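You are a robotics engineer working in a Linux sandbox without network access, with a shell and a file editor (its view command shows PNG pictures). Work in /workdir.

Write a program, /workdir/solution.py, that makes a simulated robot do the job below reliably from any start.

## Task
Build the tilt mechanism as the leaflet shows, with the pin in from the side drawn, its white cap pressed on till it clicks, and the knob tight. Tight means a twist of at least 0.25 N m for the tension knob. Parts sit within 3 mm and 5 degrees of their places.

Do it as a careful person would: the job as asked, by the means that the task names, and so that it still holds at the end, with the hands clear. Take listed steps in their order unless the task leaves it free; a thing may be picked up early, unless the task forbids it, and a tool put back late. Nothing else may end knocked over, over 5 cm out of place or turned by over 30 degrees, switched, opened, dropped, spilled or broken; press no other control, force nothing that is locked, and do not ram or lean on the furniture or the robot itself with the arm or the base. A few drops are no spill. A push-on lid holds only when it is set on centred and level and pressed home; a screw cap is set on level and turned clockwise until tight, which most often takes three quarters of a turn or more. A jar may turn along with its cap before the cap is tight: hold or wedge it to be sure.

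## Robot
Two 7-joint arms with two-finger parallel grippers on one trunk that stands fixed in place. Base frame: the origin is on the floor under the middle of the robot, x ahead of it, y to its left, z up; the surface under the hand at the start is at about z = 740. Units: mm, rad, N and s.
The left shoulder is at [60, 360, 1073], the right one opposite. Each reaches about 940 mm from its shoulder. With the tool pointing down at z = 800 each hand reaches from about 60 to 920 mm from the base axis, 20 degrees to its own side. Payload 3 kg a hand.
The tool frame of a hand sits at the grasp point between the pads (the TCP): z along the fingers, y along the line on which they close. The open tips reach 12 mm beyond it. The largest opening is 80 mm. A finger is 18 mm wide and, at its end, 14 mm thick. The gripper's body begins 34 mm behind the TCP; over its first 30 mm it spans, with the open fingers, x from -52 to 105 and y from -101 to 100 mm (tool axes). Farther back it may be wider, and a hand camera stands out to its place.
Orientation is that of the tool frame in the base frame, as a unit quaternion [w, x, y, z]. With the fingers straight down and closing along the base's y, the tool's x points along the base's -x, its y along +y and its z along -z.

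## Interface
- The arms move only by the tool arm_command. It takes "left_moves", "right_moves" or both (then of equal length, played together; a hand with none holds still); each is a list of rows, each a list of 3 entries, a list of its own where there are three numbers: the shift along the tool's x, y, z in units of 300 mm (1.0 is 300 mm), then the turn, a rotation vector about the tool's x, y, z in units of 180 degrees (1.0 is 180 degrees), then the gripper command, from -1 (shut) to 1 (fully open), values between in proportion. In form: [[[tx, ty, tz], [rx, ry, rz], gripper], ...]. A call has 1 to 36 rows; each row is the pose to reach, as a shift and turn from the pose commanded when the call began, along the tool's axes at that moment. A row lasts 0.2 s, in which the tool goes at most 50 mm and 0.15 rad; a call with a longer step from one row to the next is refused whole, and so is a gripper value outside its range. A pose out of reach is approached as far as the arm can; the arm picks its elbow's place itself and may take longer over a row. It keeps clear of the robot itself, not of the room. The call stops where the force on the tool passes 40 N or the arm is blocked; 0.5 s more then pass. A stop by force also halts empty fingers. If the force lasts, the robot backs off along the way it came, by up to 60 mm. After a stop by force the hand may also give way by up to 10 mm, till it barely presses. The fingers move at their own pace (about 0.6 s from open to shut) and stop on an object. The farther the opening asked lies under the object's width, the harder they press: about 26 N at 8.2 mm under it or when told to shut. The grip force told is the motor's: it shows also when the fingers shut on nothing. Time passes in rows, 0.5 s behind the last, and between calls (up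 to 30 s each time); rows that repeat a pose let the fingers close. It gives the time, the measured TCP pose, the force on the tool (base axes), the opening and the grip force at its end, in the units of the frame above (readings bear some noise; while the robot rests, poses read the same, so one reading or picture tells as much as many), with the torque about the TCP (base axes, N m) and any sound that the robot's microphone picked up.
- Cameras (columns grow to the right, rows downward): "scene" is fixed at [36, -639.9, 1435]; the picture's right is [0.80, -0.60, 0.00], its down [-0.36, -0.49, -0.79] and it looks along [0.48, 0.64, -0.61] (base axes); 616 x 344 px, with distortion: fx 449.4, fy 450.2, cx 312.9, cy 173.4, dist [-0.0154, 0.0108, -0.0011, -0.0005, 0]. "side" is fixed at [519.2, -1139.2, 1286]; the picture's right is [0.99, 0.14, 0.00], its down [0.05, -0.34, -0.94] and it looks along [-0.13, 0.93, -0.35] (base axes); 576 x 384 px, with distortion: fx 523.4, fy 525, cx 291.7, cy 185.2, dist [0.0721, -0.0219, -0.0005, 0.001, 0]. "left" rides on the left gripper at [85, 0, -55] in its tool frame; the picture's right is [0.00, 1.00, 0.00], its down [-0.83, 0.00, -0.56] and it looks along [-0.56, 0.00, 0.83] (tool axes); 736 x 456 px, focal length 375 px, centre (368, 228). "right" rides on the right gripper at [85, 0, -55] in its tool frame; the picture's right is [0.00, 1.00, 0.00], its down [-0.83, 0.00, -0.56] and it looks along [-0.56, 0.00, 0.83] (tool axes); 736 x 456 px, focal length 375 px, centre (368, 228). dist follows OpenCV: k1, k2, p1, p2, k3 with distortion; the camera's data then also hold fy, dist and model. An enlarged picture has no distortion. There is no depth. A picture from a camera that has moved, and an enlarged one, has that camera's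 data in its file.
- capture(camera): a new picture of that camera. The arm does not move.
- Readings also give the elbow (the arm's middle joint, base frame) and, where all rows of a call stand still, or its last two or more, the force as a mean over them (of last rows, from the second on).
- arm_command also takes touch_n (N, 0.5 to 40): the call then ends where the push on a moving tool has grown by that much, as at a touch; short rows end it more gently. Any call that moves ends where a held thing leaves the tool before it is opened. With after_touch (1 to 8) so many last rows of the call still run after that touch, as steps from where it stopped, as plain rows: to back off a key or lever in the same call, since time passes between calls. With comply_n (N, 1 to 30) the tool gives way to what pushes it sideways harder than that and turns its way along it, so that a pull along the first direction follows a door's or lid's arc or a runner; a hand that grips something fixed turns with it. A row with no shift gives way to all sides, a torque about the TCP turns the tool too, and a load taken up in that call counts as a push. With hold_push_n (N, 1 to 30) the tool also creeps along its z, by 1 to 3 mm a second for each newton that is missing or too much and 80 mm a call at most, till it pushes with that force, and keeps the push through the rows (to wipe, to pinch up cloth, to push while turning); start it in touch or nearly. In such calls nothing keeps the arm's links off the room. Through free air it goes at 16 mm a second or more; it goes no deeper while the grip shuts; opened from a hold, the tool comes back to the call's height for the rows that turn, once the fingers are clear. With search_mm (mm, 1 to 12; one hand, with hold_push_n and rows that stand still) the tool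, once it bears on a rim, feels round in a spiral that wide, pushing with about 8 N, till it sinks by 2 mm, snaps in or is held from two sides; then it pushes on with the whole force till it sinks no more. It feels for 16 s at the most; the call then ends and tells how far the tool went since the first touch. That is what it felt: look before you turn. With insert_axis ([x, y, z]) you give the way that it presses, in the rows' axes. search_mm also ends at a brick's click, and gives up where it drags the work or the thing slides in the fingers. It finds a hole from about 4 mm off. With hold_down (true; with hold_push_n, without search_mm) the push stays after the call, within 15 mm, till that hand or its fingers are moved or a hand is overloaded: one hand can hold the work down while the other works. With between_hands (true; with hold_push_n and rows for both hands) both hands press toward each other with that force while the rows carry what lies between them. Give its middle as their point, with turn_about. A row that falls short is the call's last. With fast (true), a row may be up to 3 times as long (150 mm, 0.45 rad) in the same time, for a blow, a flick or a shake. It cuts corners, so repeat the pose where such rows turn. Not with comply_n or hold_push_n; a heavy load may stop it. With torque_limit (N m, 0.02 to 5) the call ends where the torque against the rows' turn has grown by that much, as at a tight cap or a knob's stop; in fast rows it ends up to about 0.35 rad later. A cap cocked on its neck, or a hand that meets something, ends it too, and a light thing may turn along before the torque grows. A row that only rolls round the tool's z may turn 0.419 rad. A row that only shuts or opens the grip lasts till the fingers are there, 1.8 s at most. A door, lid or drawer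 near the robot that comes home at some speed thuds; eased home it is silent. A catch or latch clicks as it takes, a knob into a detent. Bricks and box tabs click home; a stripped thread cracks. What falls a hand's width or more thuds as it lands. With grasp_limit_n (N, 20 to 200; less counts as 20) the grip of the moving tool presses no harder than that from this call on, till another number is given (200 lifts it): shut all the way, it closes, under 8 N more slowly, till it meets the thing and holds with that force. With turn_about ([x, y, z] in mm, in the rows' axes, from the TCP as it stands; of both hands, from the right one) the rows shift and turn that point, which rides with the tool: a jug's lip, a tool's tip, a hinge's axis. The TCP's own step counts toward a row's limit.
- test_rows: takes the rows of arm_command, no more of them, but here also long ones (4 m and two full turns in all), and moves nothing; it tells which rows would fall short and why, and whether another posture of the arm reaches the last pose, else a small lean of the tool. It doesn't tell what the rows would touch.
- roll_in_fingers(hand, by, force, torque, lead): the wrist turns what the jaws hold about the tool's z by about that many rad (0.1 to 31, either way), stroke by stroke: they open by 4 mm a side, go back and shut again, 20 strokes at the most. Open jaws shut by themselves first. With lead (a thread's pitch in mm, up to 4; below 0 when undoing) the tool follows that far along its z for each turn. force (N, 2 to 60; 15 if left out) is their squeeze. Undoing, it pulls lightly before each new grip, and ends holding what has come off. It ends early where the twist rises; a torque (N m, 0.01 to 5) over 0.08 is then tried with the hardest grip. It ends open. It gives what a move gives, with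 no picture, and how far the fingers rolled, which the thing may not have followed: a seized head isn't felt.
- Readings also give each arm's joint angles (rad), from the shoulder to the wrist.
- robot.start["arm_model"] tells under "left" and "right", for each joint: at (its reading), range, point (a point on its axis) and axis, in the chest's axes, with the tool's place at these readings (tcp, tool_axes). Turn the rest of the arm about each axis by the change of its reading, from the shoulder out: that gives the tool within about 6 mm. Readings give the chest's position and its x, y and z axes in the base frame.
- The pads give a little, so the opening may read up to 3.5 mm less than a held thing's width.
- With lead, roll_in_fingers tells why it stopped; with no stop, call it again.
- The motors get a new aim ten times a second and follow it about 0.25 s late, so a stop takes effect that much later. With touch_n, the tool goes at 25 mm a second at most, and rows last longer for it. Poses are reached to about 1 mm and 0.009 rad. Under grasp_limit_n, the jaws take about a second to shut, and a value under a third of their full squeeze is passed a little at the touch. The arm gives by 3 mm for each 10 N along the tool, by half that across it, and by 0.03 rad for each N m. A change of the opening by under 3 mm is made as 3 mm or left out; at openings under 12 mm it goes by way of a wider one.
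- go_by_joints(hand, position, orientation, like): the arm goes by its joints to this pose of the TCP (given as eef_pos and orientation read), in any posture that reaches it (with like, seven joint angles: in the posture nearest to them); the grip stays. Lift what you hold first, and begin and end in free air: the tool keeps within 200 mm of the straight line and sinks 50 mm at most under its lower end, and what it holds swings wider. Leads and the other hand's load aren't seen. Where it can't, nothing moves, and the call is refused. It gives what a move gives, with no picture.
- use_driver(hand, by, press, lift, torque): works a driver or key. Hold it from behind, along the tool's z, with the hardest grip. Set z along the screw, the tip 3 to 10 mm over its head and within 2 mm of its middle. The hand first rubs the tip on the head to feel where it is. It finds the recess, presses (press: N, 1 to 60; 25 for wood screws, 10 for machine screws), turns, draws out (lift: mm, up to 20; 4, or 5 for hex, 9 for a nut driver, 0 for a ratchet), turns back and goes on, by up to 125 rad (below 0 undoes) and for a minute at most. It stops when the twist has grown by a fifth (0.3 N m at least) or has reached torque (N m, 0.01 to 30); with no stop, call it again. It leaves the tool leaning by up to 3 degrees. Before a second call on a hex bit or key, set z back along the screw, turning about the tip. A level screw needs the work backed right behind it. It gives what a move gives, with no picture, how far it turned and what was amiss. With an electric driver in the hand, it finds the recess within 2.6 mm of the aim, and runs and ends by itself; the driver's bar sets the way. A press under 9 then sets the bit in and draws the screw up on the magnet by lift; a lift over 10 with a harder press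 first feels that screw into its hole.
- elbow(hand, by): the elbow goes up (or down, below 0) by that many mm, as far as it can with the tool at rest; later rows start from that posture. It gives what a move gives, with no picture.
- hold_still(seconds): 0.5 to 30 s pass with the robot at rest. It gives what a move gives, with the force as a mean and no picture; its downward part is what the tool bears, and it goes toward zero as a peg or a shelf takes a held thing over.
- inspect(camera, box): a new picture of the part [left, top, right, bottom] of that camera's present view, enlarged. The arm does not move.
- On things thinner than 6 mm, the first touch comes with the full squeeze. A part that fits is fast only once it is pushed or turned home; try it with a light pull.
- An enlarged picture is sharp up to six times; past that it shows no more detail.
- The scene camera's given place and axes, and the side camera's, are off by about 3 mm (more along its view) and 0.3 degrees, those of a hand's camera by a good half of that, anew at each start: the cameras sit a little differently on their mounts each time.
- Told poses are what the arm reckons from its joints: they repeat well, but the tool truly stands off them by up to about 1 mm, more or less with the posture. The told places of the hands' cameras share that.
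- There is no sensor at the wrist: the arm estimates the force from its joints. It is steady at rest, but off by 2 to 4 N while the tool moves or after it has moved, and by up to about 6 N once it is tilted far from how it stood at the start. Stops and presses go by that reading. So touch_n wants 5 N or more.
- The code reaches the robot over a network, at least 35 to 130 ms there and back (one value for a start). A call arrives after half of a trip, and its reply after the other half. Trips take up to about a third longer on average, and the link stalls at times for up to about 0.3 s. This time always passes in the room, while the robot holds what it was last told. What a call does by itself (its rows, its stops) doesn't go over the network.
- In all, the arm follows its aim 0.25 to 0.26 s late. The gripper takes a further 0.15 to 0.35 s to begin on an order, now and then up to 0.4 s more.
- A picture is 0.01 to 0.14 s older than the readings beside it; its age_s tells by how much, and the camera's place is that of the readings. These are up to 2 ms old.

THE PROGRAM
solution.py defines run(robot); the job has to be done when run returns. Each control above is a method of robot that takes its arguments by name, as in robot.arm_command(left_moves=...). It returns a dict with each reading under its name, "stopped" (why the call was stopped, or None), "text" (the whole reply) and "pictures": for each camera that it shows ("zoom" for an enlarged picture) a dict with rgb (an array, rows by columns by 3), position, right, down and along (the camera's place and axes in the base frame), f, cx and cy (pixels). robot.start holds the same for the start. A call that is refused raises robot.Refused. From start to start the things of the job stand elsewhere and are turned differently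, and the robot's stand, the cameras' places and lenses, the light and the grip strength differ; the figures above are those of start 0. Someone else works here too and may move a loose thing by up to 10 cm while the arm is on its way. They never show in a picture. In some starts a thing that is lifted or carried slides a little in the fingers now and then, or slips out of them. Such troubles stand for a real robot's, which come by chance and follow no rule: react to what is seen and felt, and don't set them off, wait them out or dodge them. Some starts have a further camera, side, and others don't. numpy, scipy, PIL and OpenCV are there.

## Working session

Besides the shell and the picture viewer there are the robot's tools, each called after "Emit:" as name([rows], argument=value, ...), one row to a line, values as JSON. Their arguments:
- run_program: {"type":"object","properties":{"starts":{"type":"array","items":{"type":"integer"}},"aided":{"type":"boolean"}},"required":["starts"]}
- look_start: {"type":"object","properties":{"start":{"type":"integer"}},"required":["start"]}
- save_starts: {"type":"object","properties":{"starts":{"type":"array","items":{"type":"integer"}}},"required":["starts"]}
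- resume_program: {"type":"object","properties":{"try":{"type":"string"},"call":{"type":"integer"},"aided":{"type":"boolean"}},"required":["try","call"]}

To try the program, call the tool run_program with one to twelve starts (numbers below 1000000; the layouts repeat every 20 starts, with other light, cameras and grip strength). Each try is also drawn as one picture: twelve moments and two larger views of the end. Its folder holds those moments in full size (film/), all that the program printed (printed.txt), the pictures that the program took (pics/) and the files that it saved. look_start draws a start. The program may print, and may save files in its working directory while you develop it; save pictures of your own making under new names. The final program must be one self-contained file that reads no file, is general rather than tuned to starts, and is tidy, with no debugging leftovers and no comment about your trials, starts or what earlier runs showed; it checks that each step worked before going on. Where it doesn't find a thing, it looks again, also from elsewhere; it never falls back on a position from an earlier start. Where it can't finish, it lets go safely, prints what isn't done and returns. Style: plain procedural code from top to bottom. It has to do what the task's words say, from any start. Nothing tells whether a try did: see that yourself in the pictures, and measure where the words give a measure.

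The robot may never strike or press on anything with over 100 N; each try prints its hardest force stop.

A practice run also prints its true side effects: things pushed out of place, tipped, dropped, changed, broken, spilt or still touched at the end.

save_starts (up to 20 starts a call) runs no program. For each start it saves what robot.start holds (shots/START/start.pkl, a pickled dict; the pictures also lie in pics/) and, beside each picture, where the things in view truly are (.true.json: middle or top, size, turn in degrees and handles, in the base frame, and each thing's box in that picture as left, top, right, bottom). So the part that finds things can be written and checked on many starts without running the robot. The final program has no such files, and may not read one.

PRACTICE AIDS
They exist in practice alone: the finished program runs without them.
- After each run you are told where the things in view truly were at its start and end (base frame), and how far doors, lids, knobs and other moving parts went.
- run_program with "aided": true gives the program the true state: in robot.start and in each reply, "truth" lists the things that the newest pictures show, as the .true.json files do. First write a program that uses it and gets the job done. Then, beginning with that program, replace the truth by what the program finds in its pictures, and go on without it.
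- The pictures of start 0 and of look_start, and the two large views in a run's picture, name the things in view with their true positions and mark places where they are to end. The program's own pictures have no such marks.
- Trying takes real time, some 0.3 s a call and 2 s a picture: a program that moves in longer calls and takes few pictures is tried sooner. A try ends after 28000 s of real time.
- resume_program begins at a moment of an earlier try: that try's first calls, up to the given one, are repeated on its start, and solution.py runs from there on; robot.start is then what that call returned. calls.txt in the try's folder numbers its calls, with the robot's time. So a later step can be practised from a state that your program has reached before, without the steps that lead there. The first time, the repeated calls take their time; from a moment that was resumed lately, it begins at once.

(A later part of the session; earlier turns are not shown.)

```bash
cd /workdir && ls && wc -l p1_geom.py p2_parts.py p3_arm.py p4_find.py p5_job.py && cat p1_geom.py p2_parts.py
```

```text
__pycache__
bak
body.py
build.sh
debug.py
dev.py
ed.py
exp.py
exp_drop.py
inject.py
inject.txt
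kl.py
layouts.pkl
lg.sh
lg2.sh
lib.py
mklayouts.py
mkresume.sh
models0.py
montage.py
off.py
p1_geom.py
p2_parts.py
p3_arm.py
p4_find.py
p5_job.py
pics
plan.py
resume.py
runs
shots
show_truth.py
solution.py
sr.py
start0
stress.py
t1.py
t10.py
t11.py
t12.py
t13.py
t14.py
t15.py
t16.py
t16b.py
t17.py
t18.py
t19.py
t2.py
t20.py
t21.py
t22.py
t23.py
t24.py
t25.py
t26.py
t3.py
t4.py
t5.py
t6.py
t7.py
t8.py
t9.py
  288 p1_geom.py
  135 p2_parts.py
  188 p3_arm.py
  362 p4_find.py
  640 p5_job.py
 1613 total
import re
from contextlib import suppress
from itertools import product
from types import SimpleNamespace

import cv2
import numpy as np
from scipy.spatial import cKDTree
from scipy.spatial.transform import Rotation

PI = np.pi


# ---------------------------------------------------------------- poses (4 x 4, mm and rad)

def pose(at=(0, 0, 0), turn=(0, 0, 0)):
    T = np.eye(4)
    T[:3, :3] = cv2.Rodrigues(np.array(turn, float))[0]
    T[:3, 3] = at
    return T


def flat(x, y, z, yaw=0.0):
    return pose((x, y, z), (0, 0, yaw))


def inv(T):
    return np.linalg.inv(T)


def apply(T, points):
    return np.asarray(points, float) @ T[:3, :3].T + T[:3, 3]


def six(T):
    """Shift and rotation vector of a pose."""
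    return np.r_[T[:3, 3], Rotation.from_matrix(T[:3, :3]).as_rotvec()]


def yaw_of(T):
    return np.arctan2(T[1, 0], T[0, 0])


def level(T):
    return flat(*T[:3, 3], yaw_of(T))


def shifted(T, by):
    return pose(by) @ T


def at_height(T, z):
    return shifted(T, (0, 0, z - T[2, 3]))


def down(at, yaw=0.0, tilt=0.0):
    """A tool pose with the fingers down and the camera looking toward yaw; tilt raises the camera."""
    return flat(*at, yaw) @ pose(turn=(0, tilt, 0)) @ pose(turn=(0, PI, 0))


def apart(A, B):
    """How far two poses are apart, in mm, with a radian counted as 80."""
    return length(six(inv(A) @ B) * (1, 1, 1, 80, 80, 80))


def wrap(angle):
    return (angle + PI) % (2 * PI) - PI


def length(v):
    return np.linalg.norm(v, axis=-1)


# ---------------------------------------------------------------- shapes

def circle(r, gap=1.5):
    a = np.linspace(0, 2 * PI, max(16, int(2 * PI * r / gap)), endpoint=False)
    return r * np.c_[np.cos(a), np.sin(a)]


def rectangle(x0, x1, y0, y1):
    return [(x0, y0), (x1, y0), (x1, y1), (x0, y1)]


def rounded(corners, r):
    """A polygon with its corners rounded off."""
    corners, out = np.array(corners, float), []
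    for a, b, c in zip(np.roll(corners, 1, 0), corners, np.roll(corners, -1, 0)):
        u, v = (a - b) / length(a - b), (c - b) / length(c - b)
        cut = r / np.tan(np.arccos(u @ v) / 2)
        out += [b + cut * ((1 - t) ** 2 * u + t ** 2 * v) for t in np.linspace(0, 1, 7)]
    return np.array(out)


def trace(line, z, gap):
    """Evenly spaced points, each with its direction, along a closed line at height z."""
    line = np.r_[line, line[:1]]
    run = np.r_[0, np.cumsum(length(np.diff(line, axis=0)))]
    s = np.linspace(0, run[-1], max(16, int(run[-1] / gap)), endpoint=False) + gap / 2
    a, b = (np.c_[np.interp(t, run, line[:, 0]), np.interp(t, run, line[:, 1]), t * 0 + z] for t in (s, s + 0.01))
    return np.c_[a, (b - a) / np.maximum(length(b - a), 1e-9)[:, None]]


def solid(section, heights, edges, at):
    """A body for hiding tests: its section as a bitmap of 8 cells to the mm, a little shrunk."""
    low = section.min(0) - 1
    cells = np.zeros(((section.max(0) + 1 - low) * 8).astype(int)[::-1], np.uint8)
    cv2.fillPoly(cells, [np.round((section - low) * 8 * 16).astype(np.int32)], 1, shift=4)
    return dict(cells=cv2.erode(cells, np.ones((5, 5))), low=low, heights=heights, section=section,
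                edges=np.concatenate(edges), at=at, back=inv(at))


def prism(outline, z0, z1, at=np.eye(4), gap=2.0, holes=(), scales=(1, 1)):
    outline = np.array(outline, float)
    edges = [trace(line * scale, z, gap) for line in (outline, *holes) for z, scale in zip((z0, z1), scales)]
    if len(outline) <= 8:
        edges += [[[x, y, z, 0, 0, 1]] for x, y in outline for z in np.arange(z0 + gap / 2, z1, gap)]
    return solid(outline * min(scales), (z0, z1), edges, at)


def lathe(profile, at=np.eye(4), gap=1.5):
    """A turned body; the profile (radius, height) runs counterclockwise from its underside."""
    profile = np.array(profile, float)
    edges = [trace(circle(r, 0.3), z, gap) for r, z in profile if r > 0]
    body = solid(profile, None, edges, at)
    if profile[0, 0] == 0:
        body = solid(np.r_[profile, profile[::-1] * (-1, 1)], None, edges, at)
    return dict(body, profile=profile, gap=gap)


def coil(radius, wire, turns, heights):
    """A spring, whose wire is at these heights after these turns; a thin tube stands in for hiding tests."""
    t = np.arange(0, turns[-1], 0.02)
    line = np.c_[radius * np.cos(2 * PI * t), radius * np.sin(2 * PI * t), np.interp(t, turns, heights)]
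    along = np.gradient(line, axis=0)
    rows = np.c_[line, along / length(along)[:, None]]
    tube = rectangle(radius - wire / 2, radius + wire / 2, heights[0], heights[-1] - 1)
    return dict(solid(np.array(tube), None, [rows], np.eye(4)), wire=wire)


def outline_rows(body, eye):
    """The points and directions of a body's edges, and of the lines where it curves out of the eye's sight."""
    rows, side, away = [body["edges"]], np.arctan2(eye[1], eye[0]), length(eye[:2])
    if body["heights"]:
        return rows[0]
    if "wire" in body:
        out = np.cross(rows[0][:, 3:], eye - rows[0][:, :3])
        out = np.c_[out * body["wire"] / length(out)[:, None], out * 0]
        return np.r_[rows[0] + out, rows[0] - out]
    for (r0, z0), (r1, z1) in zip(body["profile"], body["profile"][1:]):
        if z1 - z0 < 2 or min(r0, r1) == 0:
            continue
        cosine = (r0 + (r1 - r0) / (z1 - z0) * (eye[2] - z0)) / max(away, 1e-6)
        if abs(cosine) < 1:
            t = np.arange(body["gap"] / 2, z1 - z0, body["gap"])[:, None] / (z1 - z0)
            for a in (side + np.arccos(cosine), side - np.arccos(cosine)):
                p, q = (np.array([r * np.cos(a), r * np.sin(a), z]) for r, z in ((r0, z0), (r1, z1)))
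                rows.append(np.c_[p + t * (q - p), np.tile((q - p) / length(q - p), (len(t), 1))])
    return np.concatenate(rows)


def cloud(shape, T):
    return np.concatenate([apply(T @ body["at"], body["edges"][::2, :3]) for body in shape])


def inside(shape, points):
    """Which of the points, given in the shape's frame, lie within it."""
    hit = np.zeros(len(points), bool)
    for body in shape:
        p = apply(body["back"], points)
        if body["heights"]:
            near = np.flatnonzero((p[:, 2] > body["heights"][0] + 0.15) & (p[:, 2] < body["heights"][1] - 0.15))
            q = p[near, :2]
        else:
            near, q = np.arange(len(p)), np.c_[np.hypot(p[:, 0], p[:, 1]), p[:, 2]]
        q = (q - body["low"]) * 8 + 0.5
        rows, cols = body["cells"].shape
        ok = (q[:, 0] > 0) & (q[:, 1] > 0) & (q[:, 0] < cols) & (q[:, 1] < rows)
        hit[near[ok]] |= body["cells"][q[ok, 1].astype(int), q[ok, 0].astype(int)] > 0
    return hit


# ---------------------------------------------------------------- fitting a shape to pictures

def project(view, points):
    p = apply(view["back"], points)
    return p[..., :2] / np.maximum(p[..., 2:], 1.0) * view["f"] + view["centre"]


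def make_view(picture, shift=(0, 0, 0)):
    """A picture with its camera's pose, moved by shift."""
    T = np.eye(4)
    T[:3, :3] = Rotation.from_matrix(np.array([picture[k] for k in ("right", "down", "along")]).T).as_matrix()
    T[:3, 3] = np.add(picture["position"], shift)
    rgb = np.asarray(picture["rgb"], np.float32)
    return dict(T=T, back=inv(T), f=picture["f"], centre=np.array([picture["cx"], picture["cy"]]) - 0.5,
                size=np.array(rgb.shape[1::-1]), soft=cv2.GaussianBlur(rgb, (0, 0), 0.8), hand=[])


def silhouette(view, things, margin):
    """The pixels of a view that these shapes, each with its pose, cover, and so many pixels round them."""
    mask = np.zeros(view["size"][::-1], np.uint8)
    for shape, T in things:
        for body in shape:
            line = cv2.convexHull(project(view, cloud([body], T)).astype(np.int32))
            if body["heights"] and np.ptp(body["heights"]) < 4:
                face = np.insert(body["section"], 2, body["heights"][1], axis=1)
                line = project(view, apply(T @ body["at"], face)).astype(np.int32)
            cv2.polylines(cv2.fillPoly(mask, [line], 1), [line], True, 1, 2 * margin)
    return mask > 0


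def visible_edges(view, shape, T, others=()):
    """The edge points of a shape at pose T that the view shows, in the shape's frame."""
    eye, rows = apply(inv(T), view["T"][:3, 3]), []
    for body in shape:
        e = outline_rows(body, apply(body["back"], eye))
        rows.append(np.c_[apply(body["at"], e[:, :3]), e[:, 3:] @ body["at"][:3, :3].T])
    rows = np.concatenate(rows)
    uv = project(view, apply(T, rows[:, :3]))
    rows = rows[((uv > 3) & (uv < view["size"] - 4)).all(1)]
    ray = (eye - rows[:, :3]) / length(eye - rows[:, :3])[:, None]
    seen = np.abs((ray * rows[:, 3:]).sum(1)) < 0.97
    steps = np.r_[0.5, 1:40:1.2, 40:150:2.5]
    for thing, at in [(shape, T), *others]:
        k = np.flatnonzero(seen)
        path = rows[k, None, :3] + steps[:, None] * ray[k, None]
        seen[k] = ~inside(thing, apply(inv(at) @ T, path.reshape(-1, 3))).reshape(len(k), len(steps)).any(1)
    for thing, at in view["hand"]:
        k = np.flatnonzero(seen)
        path = eye - np.minimum(np.arange(56, 220, 2.0), length(eye - rows[k, :3])[:, None])[..., None] * ray[k, None]
        seen[k] = ~inside(thing, apply(inv(at) @ T, path.reshape(-1, 3))).reshape(path.shape[:2]).any(1)
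    return rows[seen]


def measure_edges(view, rows, T, reach):
    """For each edge point: how the pose moves it across the edge, and the offsets (mm) and
    weights of the strongest edges that the picture has within reach of it."""
    points = apply(T, rows[:, :3])
    uv = project(view, points)
    along = project(view, apply(T, rows[:, :3] + 0.1 * rows[:, 3:])) - uv
    along /= length(along)[:, None]
    across = along[:, ::-1] * (1, -1)
    scale = view["f"] / apply(view["back"], points)[:, 2]
    moves = [project(view, apply(T @ pose(d[:3], d[3:]), rows[:, :3])) - uv for d in np.eye(6) * 1e-3]
    slope = np.stack([(m * across).sum(1) for m in moves], 1) * 1e3 / scale[:, None]
    s = np.arange(-int(reach * np.median(scale)) - 4, int(reach * np.median(scale)) + 5)
    line = uv[:, None] + s[:, None] * across[:, None]
    tone = sum(cv2.remap(view["soft"], (line + t * along[:, None]).astype(np.float32), None, cv2.INTER_LINEAR,
                         borderMode=cv2.BORDER_REPLICATE) for t in (-3, -1.5, 0, 1.5, 3)) / 5
    step = length(tone[:, 2:] - tone[:, :-2])
    a, b, c = step[:, :-2], step[:, 1:-1], step[:, 2:]
    contrast = b / (tone[:, 2:-2].mean(2) + 30)
    peak = np.where((b >= a) & (b > c), contrast, 0)
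    best = np.argsort(-peak, 1)[:, :5]
    offset = s[2:-2] + 0.5 * (c - a) / np.maximum(2 * b - a - c, 1e-6)
    offset, peak = np.take_along_axis(offset, best, 1), np.take_along_axis(peak, best, 1)
    noise = np.clip(3 * np.median(contrast), 0.03, 0.1)
    weight = peak ** 4 / (peak ** 4 + noise ** 4) * np.sqrt(peak / np.maximum(peak[:, :1], 1e-6))
    return slope, np.where(peak > 0, offset, 0) / scale[:, None], weight, np.maximum(0.1, 0.6 / scale)


def fit(views, shape, guess, slack, others=(), reach=4.0):
    """The pose near the guess that lays the shape's edges on those of the views, the share of its edge points
    found there, and their number. slack: how far the guess may be off, along and about the shape's axes."""
    T, slack, share = guess, np.maximum(slack, 1e-5), 0.0
    for stage, span in enumerate((reach, max(reach / 2.5, 1.2), 1.0)):
        found = [(view, visible_edges(view, shape, T, others)) for view in views]
        found = [measure_edges(view, rows, T, span) for view, rows in found if len(rows) > 10]
        if not found:
            return guess, 0.0, 0
        slope, offset, weight, sharp = (np.concatenate(x) for x in zip(*found))
        off = six(inv(guess) @ T)
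        spread = np.minimum(slack, span / 2 / np.maximum(np.abs(slope).max(0), 1e-6))
        tries = np.random.default_rng(stage).normal(size=(12 if stage == 0 else 3, 6)) * spread
        tries[0] = 0
        for blur in np.r_[np.geomspace(span / 3, 0.08, 12), 0, 0, 0]:
            width = np.maximum(blur, sharp)[:, None]
            miss = offset - (tries @ slope.T)[..., None]
            match = weight * np.exp(-0.5 * (miss / width) ** 2)
            pull = match / (match.sum(2, keepdims=True) + 0.1) / (4 * width ** 2)
            normal = np.einsum("kn,ni,nj->kij", pull.sum(2), slope, slope, optimize=True) + np.diag(slack ** -2.0)
            push = (pull * miss).sum(2) @ slope - (off + tries) / slack ** 2
            tries = tries + 1.3 * np.linalg.solve(normal, push[..., None])[..., 0]
        best = np.argmax(np.log(match.sum(2) + 0.1).sum(1) / 4 - 0.5 * (((off + tries) / slack) ** 2).sum(1))
        T = T @ pose(tries[best, :3], tries[best, 3:])
        share = ((np.abs(miss[best]) < 2.5 * width) & (weight > 0.3)).any(1).sum() / max(len(weight), 50)
    return T, float(share), len(weight)


# ---------------------------------------------------------------- the parts and the hand

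ACROSS = pose(turn=(PI / 2, 0, 0))      # a section drawn in x and z, extruded toward -y
ALONG = pose(turn=(0, PI / 2, 0))       # a turned body whose axis is x
TABLE, MAT = 740.0, 3.0
BOLT_X, BOLT_TOP, PEGS_X, PIVOT_Z, CHEEK_Y = 50.0, 96.0, (79.0, -66.0), 28.0, 30.0


def plate_shape():
    ear = np.array([(95, 40), (100, 68), (68, 72), (50, 40)], float)
    outline = rounded(np.r_[ear, ear[::-1] * (-1, 1), -ear, ear[::-1] * (1, -1)], 9.8)
    slots = [circle(4, 0.5) * (1.38, 1) + (x, y) for x in (-83, 83) for y in (-57, 57)]
    cheek = [(-56, 3.9), (56, 3.9), (56, 17.8), (20.1, 43.8), (-20.1, 43.8), (-56, 17.8)]
    bore = [circle(4.75, 0.3) + (0, PIVOT_Z)]
    posts = [lathe([(0, 3.9), (4, 3.9), (4, top - 1), (3, top), (0, top)], flat(x, 0, 0))
             for x, top in ((PEGS_X[0], 12.9), (PEGS_X[1], 12.9), (BOLT_X, BOLT_TOP))]
    return [prism(outline, 0, 3.9, gap=3, holes=slots), prism(cheek, 26.5, CHEEK_Y, ACROSS, holes=bore),
            prism(cheek, -CHEEK_Y, -26.5, ACROSS, holes=bore), *posts]


def knob_shape():
    a = np.linspace(0, 2 * PI, 120, endpoint=False)
    star = (24.3 + 2.67 * np.cos(6 * a))[:, None] * np.c_[np.cos(a), np.sin(a)]
    return [prism(star, 11, 25, gap=1.5, scales=(0.968, 1)), prism(star, 25, 28, gap=1.5, scales=(1, 0.888)),
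            lathe([(0, 0), (12.05, 0), (13.08, 11), (0, 11)])]


def finger_shape():
    """The finger on the tool's +y side, with its pad's face in y = 0."""
    face = [(-8.6, -5.4), (8.6, -5.4), (8.6, 9.5), (6.3, 11.8), (-6.3, 11.8), (-8.6, 9.5)]
    shank = [(8.4, -5.4), (14.4, -5.4), (25.4, -21.9), (25.4, -34), (16.9, -34), (16.9, -21.9)]
    return [prism(face, -9.5, 0, ACROSS, gap=1), prism(face, -14.4, -9.5, ACROSS, gap=1),
            prism(shank, -9.75, 9.75, flat(0, 0, 0, PI / 2) @ ACROSS, gap=1)]


FINGER = finger_shape()
SHAPES = {
    "plate": plate_shape(),
    "stop": [lathe([(4.6, 0), (12, 0), (12, 10), (5.6, 10), (4.6, 8.95)], gap=1)],
    "housing": [prism(rectangle(-80, 92, -25.5, 25.5), 0, 27.5, holes=[circle(4.6, 0.3) + (BOLT_X, 0)]),
                prism(circle(4.8, 0.3) + (0, 14), -25.5, 25.5, ACROSS, gap=1.5),
                lathe([(13.8, 27.5), (19.85, 27.5), (18, 60), (13.8, 60)], flat(-45, 0, 0))],
    "pin": [lathe([(0, -14), (8, -14), (9, -13), (9, 0), (4, 0), (4, 70.8), (2.8, 72), (0, 72)], ALONG, gap=1)],
    "cap": [lathe([(0, -17), (7.8, -17), (9, -15.8), (9, 0), (5.75, 0), (4.3, -1.45), (4.3, -11), (0, -11)], ALONG,
                  gap=1)],
    "cup": [lathe([(4.5, 0), (20, 0), (20, 11), (17.95, 11), (16.75, 9.8), (16.75, 3), (4.5, 3)])],
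    "spring": [coil(13.45, 2.45, (0, 0.8, 4.7, 5.5), (2.5, 4.6, 35.4, 37.5))],
    "cover": [lathe([(20, 0), (24.4, 0), (21.9, 27), (4.45, 27), (4.45, 25), (18, 25)])],
    "knob": knob_shape(),
}
CRADLES = {     # each a board with posts, in the frame of the part that lies on it
    "pin": [prism(rectangle(-24, 86, -20, 20), -30, -19.5), prism(rectangle(5, 11, -8, 8), -19.5, -3),
            prism(rectangle(50, 56, -8, 8), -19.5, -3)],
    "cap": [prism(rectangle(-28.5, 11.5, -24, 24), -29, -18.5), prism(rectangle(-15, -2, -13, 13), -18.5, -5)],
}
MAT_SHAPE = [prism(rectangle(-130, 130, -110, 110), 0, MAT)]
BOUNDS = {name: np.percentile(cloud(shape, np.eye(4)), (0, 100), axis=0).T for name, shape in SHAPES.items()}
MIDDLES = {name: bounds.mean(1) for name, bounds in BOUNDS.items()}

# Colours as log(red / green), log(blue / green) and log(brightness), against the bare table.
COLOURS = dict(table=(0, 0, 0), dark=(0.02, 0.06, -0.7), red=(0.77, -0.25, -0.3), blue=(-0.09, 0.17, -0.35),
               gold=(0.23, -0.7, -0.15), wood=(0.25, -0.33, -0.2), green=(-0.1, -0.1, -0.05), white=(0.04, -0.04, 0.5))


def looks(colour, outline, heights, yaws=1, middle=(0, 0, 0), alike=(0,), least=1.15):
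    """How a thing shows from above: an outline of one colour between two heights, to be tried at so many yaws;
    where that outline's middle is in the thing's frame; the turns that leave it much the same; the least score."""
    return SimpleNamespace(colour=colour, outline=np.array(outline, float), heights=heights, yaws=yaws, least=least,
                           middle=pose(middle), alike=[pose(middle, (0, 0, a)) @ inv(pose(middle)) for a in alike])


LOOKS = {   # the pin and the cap are told by their wooden cradles
    "mat": looks("green", MAT_SHAPE[0]["section"], [MAT], 36, least=0.8),
    "plate": looks("dark", SHAPES["plate"][0]["section"], [MAT + 2], 45, alike=(0, PI)),
    "stop": looks("red", circle(12), [0, 10]),
    "housing": looks("blue", rectangle(-86, 86, -25.5, 25.5), [0, 27], 45, (6, 0, 0), (0, PI)),
    "pin": looks("wood", rectangle(-57, 57, -20, 20), [0, 11], 36, (32, 0, -30), (0, PI), 1.0),
    "cap": looks("wood", rectangle(-20, 20, -24, 24), [0, 11], 18, (-8.5, 0, -29), np.arange(4) * PI / 2, 0.95),
    "cup": looks("gold", circle(20), [0, 11]),
    "spring": looks("gold", circle(16), [2, 38], alike=np.arange(8) * PI / 4),
    "cover": looks("dark", circle(23), [0, 27]),
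    "knob": looks("dark", circle(24), [12, 27], alike=np.arange(3) * PI / 9),
}
UPSIDE_DOWN = {name: [pose(2 * MIDDLES[name], (PI, 0, 0)) @ T for T in LOOKS[name].alike] for name in ("cup", "cover", "knob")}
PITCHES = {     # how far a part that has fallen may lie tipped about its y
    "plate": [0], "pin": [-0.3, 0.07, 0.4], "cap": [-PI / 2, 0, PI / 2], "stop": np.arange(3) * PI / 4,
    "spring": np.arange(3) * PI / 4, **dict.fromkeys(UPSIDE_DOWN, np.arange(5) * PI / 4)}
HUBS = dict(MIDDLES, pin=(-7, 0, 0), housing=(-45, 0, 47))      # where a part can be taken, however it lies


def handling(width, force, folds, grips, entry=0.0, drop=0.0):
    """How a part is held: its width, the squeeze, its symmetry about the upright, and tool poses in its frame,
    the best first; how far from its seat it first meets the others, and how far above the seat it is let go."""
    return SimpleNamespace(width=width, force=force, grips=grips, entry=entry, drop=drop,
                           folds=[flat(0, 0, 0, 2 * PI * k / folds) for k in range(folds)])


def leaning(height, tilts=(0, -0.15, -0.3)):
    return [down((0, 0, height), 0, tilt) for tilt in tilts]


PARTS = {
    "plate": handling(60, 200, 1, [down((0, 0, 33), 0, -0.3), down((3, 0, 33), PI), down((-15, 0, 33))]),
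    "stop": handling(24, 20, 24, leaning(15, (0, 0.18, -0.15, -0.3)), 9),
    "housing": handling(37, 200, 1, [down((-45, 0, 54), yaw) for yaw in (-PI / 2, PI / 2)], 82),
    "pin": handling(18, 20, 1, [down((-14, 0, 4), 0, -0.33)], 72),
    "cap": handling(18, 20, 1, [down((-14.5, 0, 8.5), 0, -0.33)], 11.5),
    "cup": handling(40, 20, 24, leaning(15), 54.5, 9),
    "spring": handling(32, 20, 24, leaning(34), 51.5),
    "cover": handling(45, 20, 24, leaning(22), 35.3),
    "knob": handling(46, 20, 6, leaning(24), 2),
}
SEATS = {   # in the plate's frame, whose x points to the bolt's end
    "stops": [flat(x, 0, 4) for x in PEGS_X],
    "housing": flat(0, 0, 14),
    "pin": flat(0, CHEEK_Y, PIVOT_Z - 0.3, -PI / 2),
    "cap": flat(0, -CHEEK_Y - 0.5, PIVOT_Z - 0.7, PI / 2),
    "cup": flat(BOLT_X, 0, 41.5),
    "spring": flat(BOLT_X, 0, 44.5),
    "cover": flat(BOLT_X, 0, 60.7),
    "knob": flat(BOLT_X, 0, 94.6),
}
KNOB_HOME_Z, THREAD_PITCH = 87.7, 1.25
SURELY_TIGHT = 0.6      # N m: the 0.25 that is asked for, and room for the error of the reading


def hand_boxes(shut, wide):
    """Boxes (x, y and z ranges, in the tool's frame) round the hand, with the jaws between these openings."""
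    a, b = shut / 2, wide / 2
    finger = np.array([(-8.6, 8.6, a, b + 14.4, -6, 12), (-10, 10, a + 8, b + 25.5, -34, -6)])
    body = [(-18, 18, -100, 100, -70, -34), (-27, 27, -100, 100, -100, -70), (-52, -28, -16, 16, -80, -44),
            (72, 108, -13, 13, -81, -49), (29, 84, -13, 13, -94, -74), (-55, 55, -55, 55, -260, -94)]
    return np.r_[finger, finger[:, [0, 1, 3, 2, 4, 5]] * (1, 1, -1, -1, 1, 1), body]
```

```bash
cd /workdir && cat p3_arm.py
```

```text
# ---------------------------------------------------------------- moving and looking

SHOULDER = {"left": np.array([60.0, 360, 1073]), "right": np.array([60.0, -360, 1073])}
SIDE = {"left": 1, "right": -1}
OTHER = {"left": "right", "right": "left"}
state = SimpleNamespace()


class Setback(Exception):
    """A step did not work and may be tried again."""


def call(control, **arguments):
    try:
        reply = getattr(state.robot, control)(**arguments)
    except state.robot.Refused as why:
        raise Setback(f"{control} was refused: {why}")
    state.reading = {**state.reading, **reply}
    state.clicked |= bool(re.search("heard.*(snap|click)", reply["text"]))
    return reply


def tool(hand):
    w, x, y, z = state.reading[hand + "_orientation"]
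    return pose(state.reading[hand + "_eef_pos"], Rotation.from_quat([x, y, z, w]).as_rotvec())


def opening(hand):
    return state.reading[hand + "_opening"]


def wrist_turn(hand, T):
    """The yaw at the middle of the wrist's range for a tool pose, and the pose's yaw from there."""
    x, y, _ = T[:3, 3] - 207 * T[:3, 2] - SHOULDER[hand]
    middle = np.arctan2(y, x) - SIDE[hand] * PI / 4
    return middle, wrap(np.arctan2(-T[0, 1], T[1, 1]) - middle)


def wrist(hand, T):
    """The distance from shoulder to wrist at a tool pose, and the height of the wrist's underside."""
    out = apply(inv(T), SHOULDER[hand]) * (1, 1, 0)
    out /= length(out)
    middle, axle = apply(T, 88 * out - (0, 0, 207)), T[:3, :3] @ np.cross(out, (0, 0, 1))
    return length(middle - SHOULDER[hand]), middle[2] - 55 - 100 * abs(axle[2])


def posture(hand, goal):
    """The joint angles for a tool pose with the elbow upright, or None where the arm has none."""
    arm = {key: np.array(value, float) for key, value in state.reading["arm_model"][hand].items()}
    middle, turn = wrist_turn(hand, goal)
    q = np.array([-SIDE[hand] * middle - PI / 4, 0.3, 0, 2.0, 0, 0.8, SIDE[hand] * turn - PI / 4])
    for _ in range(12):
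        T, axes, points = pose(state.reading["chest position"]), [], []
        for point, axis, angle in zip(arm["point"], arm["axis"], q - arm["at"]):
            axes.append(T[:3, :3] @ axis)
            points.append(apply(T, point))
            T = T @ pose(point, axis * angle) @ pose(-point)
        at, R = apply(T, arm["tcp"]), T[:3, :3] @ arm["tool_axes"].T
        miss = np.r_[goal[:3, 3] - at, 200 * np.cross(R.T, goal[:3, :3].T).sum(0)]
        if length(miss) < 1:
            spare = np.minimum(q - arm["range"][:, 0], arm["range"][:, 1] - q)
            return q if (spare > (0.12, 0.12, 0.12, 0.03, 0.12, 0.12, 0.12)).all() else None
        slope = np.c_[np.cross(axes, at - np.array(points)), 400 * np.array(axes)] * (np.arange(7) != 2)[:, None]
        q += np.clip(np.linalg.solve(slope @ slope.T + np.eye(7), slope @ miss), -0.5, 0.5)
    return None


def way(hand, start, goal, step=40.0):
    """Poses from start to goal, on a straight line and round the way that the wrist can turn."""
    a, b = (sum(wrist_turn(hand, T)) for T in (start, goal))
    lean = flat(0, 0, 0, -a) @ start
    bend = six(inv(lean) @ flat(0, 0, 0, -b) @ goal)[3:]
    shift = goal[:3, 3] - start[:3, 3]
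    count = int(max(length(shift) / step, np.hypot(b - a, length(bend)) / min(0.13, step / 150))) + 1
    poses = []
    for t in np.arange(1, count + 1) / count:
        T = flat(0, 0, 0, a + t * (b - a)) @ lean @ pose(turn=t * bend)
        T[:3, 3] = start[:3, 3] + t * shift
        poses.append(T)
    return poses


def commanded(hand):
    """The pose that rows count from: the last aim, blended with the reading unless the arm fell short."""
    off = 0.4 * six(inv(state.aim[hand]) @ tool(hand))
    return state.aim[hand] @ pose(off[:3], off[3:]) if apart(state.aim[hand], tool(hand)) < 2.5 else tool(hand)


def row(hand, step):
    """The row for a step, which is a pose in the tool's frame."""
    return [list(six(step)[:3] / 300), list(six(step)[3:] / PI), state.jaws[hand] / 40 - 1]


def follow(ways, **options):
    """Take one hand or both through their lists of poses. Tells why the move was cut short, or None."""
    count = max(map(len, ways.values()))
    for first in range(0, count, 14):
        rows = {}
        for hand, poses in ways.items():
            start, poses = commanded(hand), (poses + poses[-1:] * count)[first:min(first + 14, count)]
            if apart(start, poses[0]) > 65:
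                return "out of reach"
            rows[hand + "_moves"], state.aim[hand] = [row(hand, inv(start) @ T) for T in poses], poses[-1]
        stopped = call("arm_command", **rows, **options)["stopped"]
        for hand in ways:
            check_hold(hand)
        if stopped:
            return stopped
    return None


def move(goals, step=40.0, **options):
    """Move one hand or both straight to their goals. Tells why the move was cut short, or None."""
    return follow({hand: way(hand, commanded(hand), goal, step) for hand, goal in goals.items()}, **options)


def go(hand, goal, within=3.0, step=40.0, **options):
    """Move through free air, and correct until the tool is within so many mm of the goal."""
    for _ in range(4):
        stopped = move({hand: goal}, step, **options)
        if stopped:
            raise Setback(f"the {hand} hand was stopped: {stopped}")
        if apart(tool(hand), goal) < within:
            return
    if apart(tool(hand), goal) > within + 3:
        raise Setback(f"the {hand} hand falls short")


def creep(hand, goal, within=3.0):
    """Go slowly, stopping at a touch."""
    go(hand, goal, within, 20, touch_n=12)


def set_jaws(hand, width, force=200):
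    state.jaws[hand] = float(np.clip(width, 0, 80))
    call("arm_command", grasp_limit_n=force, **{hand + "_moves": [row(hand, np.eye(4))] * 2})


def check_hold(hand):
    """Notice that a part has left the fingers."""
    held = state.held.get(hand)
    if held and (opening(hand) < PARTS[held.name].width - 8 or "left the tool" in str(state.reading["stopped"])):
        state.slipped[held.name] = hand, tool(hand) @ state.held.pop(hand).pose
        raise Setback(f"the {held.name} has slipped out of the fingers")


def fingers(width):
    """Both fingers, in the tool's frame."""
    return [dict(body, at=T @ body["at"], back=body["back"] @ inv(T))
            for T in (flat(0, width / 2, 0), flat(0, -width / 2, 0, PI)) for body in FINGER]


def in_hand(hand):
    """The shape and pose of a hand's fingers, and of what they hold."""
    held = [state.held[hand]] if hand in state.held else []
    return [(fingers(opening(hand)), tool(hand))] + [(SHAPES[part.name], tool(hand) @ part.pose) for part in held]


def calibrate(hand):
    """Find where a hand's camera truly sits, from where it shows the hand's own fingers."""
    view = make_view(call("capture", camera=hand)["pictures"][hand])
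    T, share, _ = fit([view], fingers(opening(hand)), tool(hand), [2.5, 1.5, 2.5, 0.002, 0.001, 0.002], reach=6)
    if share > state.cameras[hand].share:
        state.cameras[hand] = SimpleNamespace(
            share=share, mount=inv(tool(hand)) @ view["T"], shift=-six(inv(tool(hand)) @ T)[:3], f=view["f"],
            centre=view["centre"], size=view["size"])


def camera_view(hand):
    """The geometry of the view that a hand's camera has now."""
    return dict(vars(state.cameras[hand]), back=inv(tool(hand) @ state.cameras[hand].mount))


def look(hand, points=None):
    """A view from a hand's camera: the whole of it, or enlarged to the part that shows the points."""
    camera = state.cameras[hand]
    if points is None:
        picture = call("capture", camera=hand)["pictures"][hand]
    else:
        uv = np.clip(project(camera_view(hand), points), 0, camera.size)
        size = camera.size * np.clip((np.ptp(uv, axis=0) / camera.size).max(), 1 / 6, 1)
        low = np.clip((uv.min(0) + uv.max(0) - size) / 2, 0, camera.size - size)
        picture = call("inspect", camera=hand, box=[int(v) for v in np.r_[low, low + size]])["pictures"]["zoom"]
    view = make_view(picture, tool(hand)[:3, :3] @ camera.shift)
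    view["hand"] = in_hand(hand)
    return view
```

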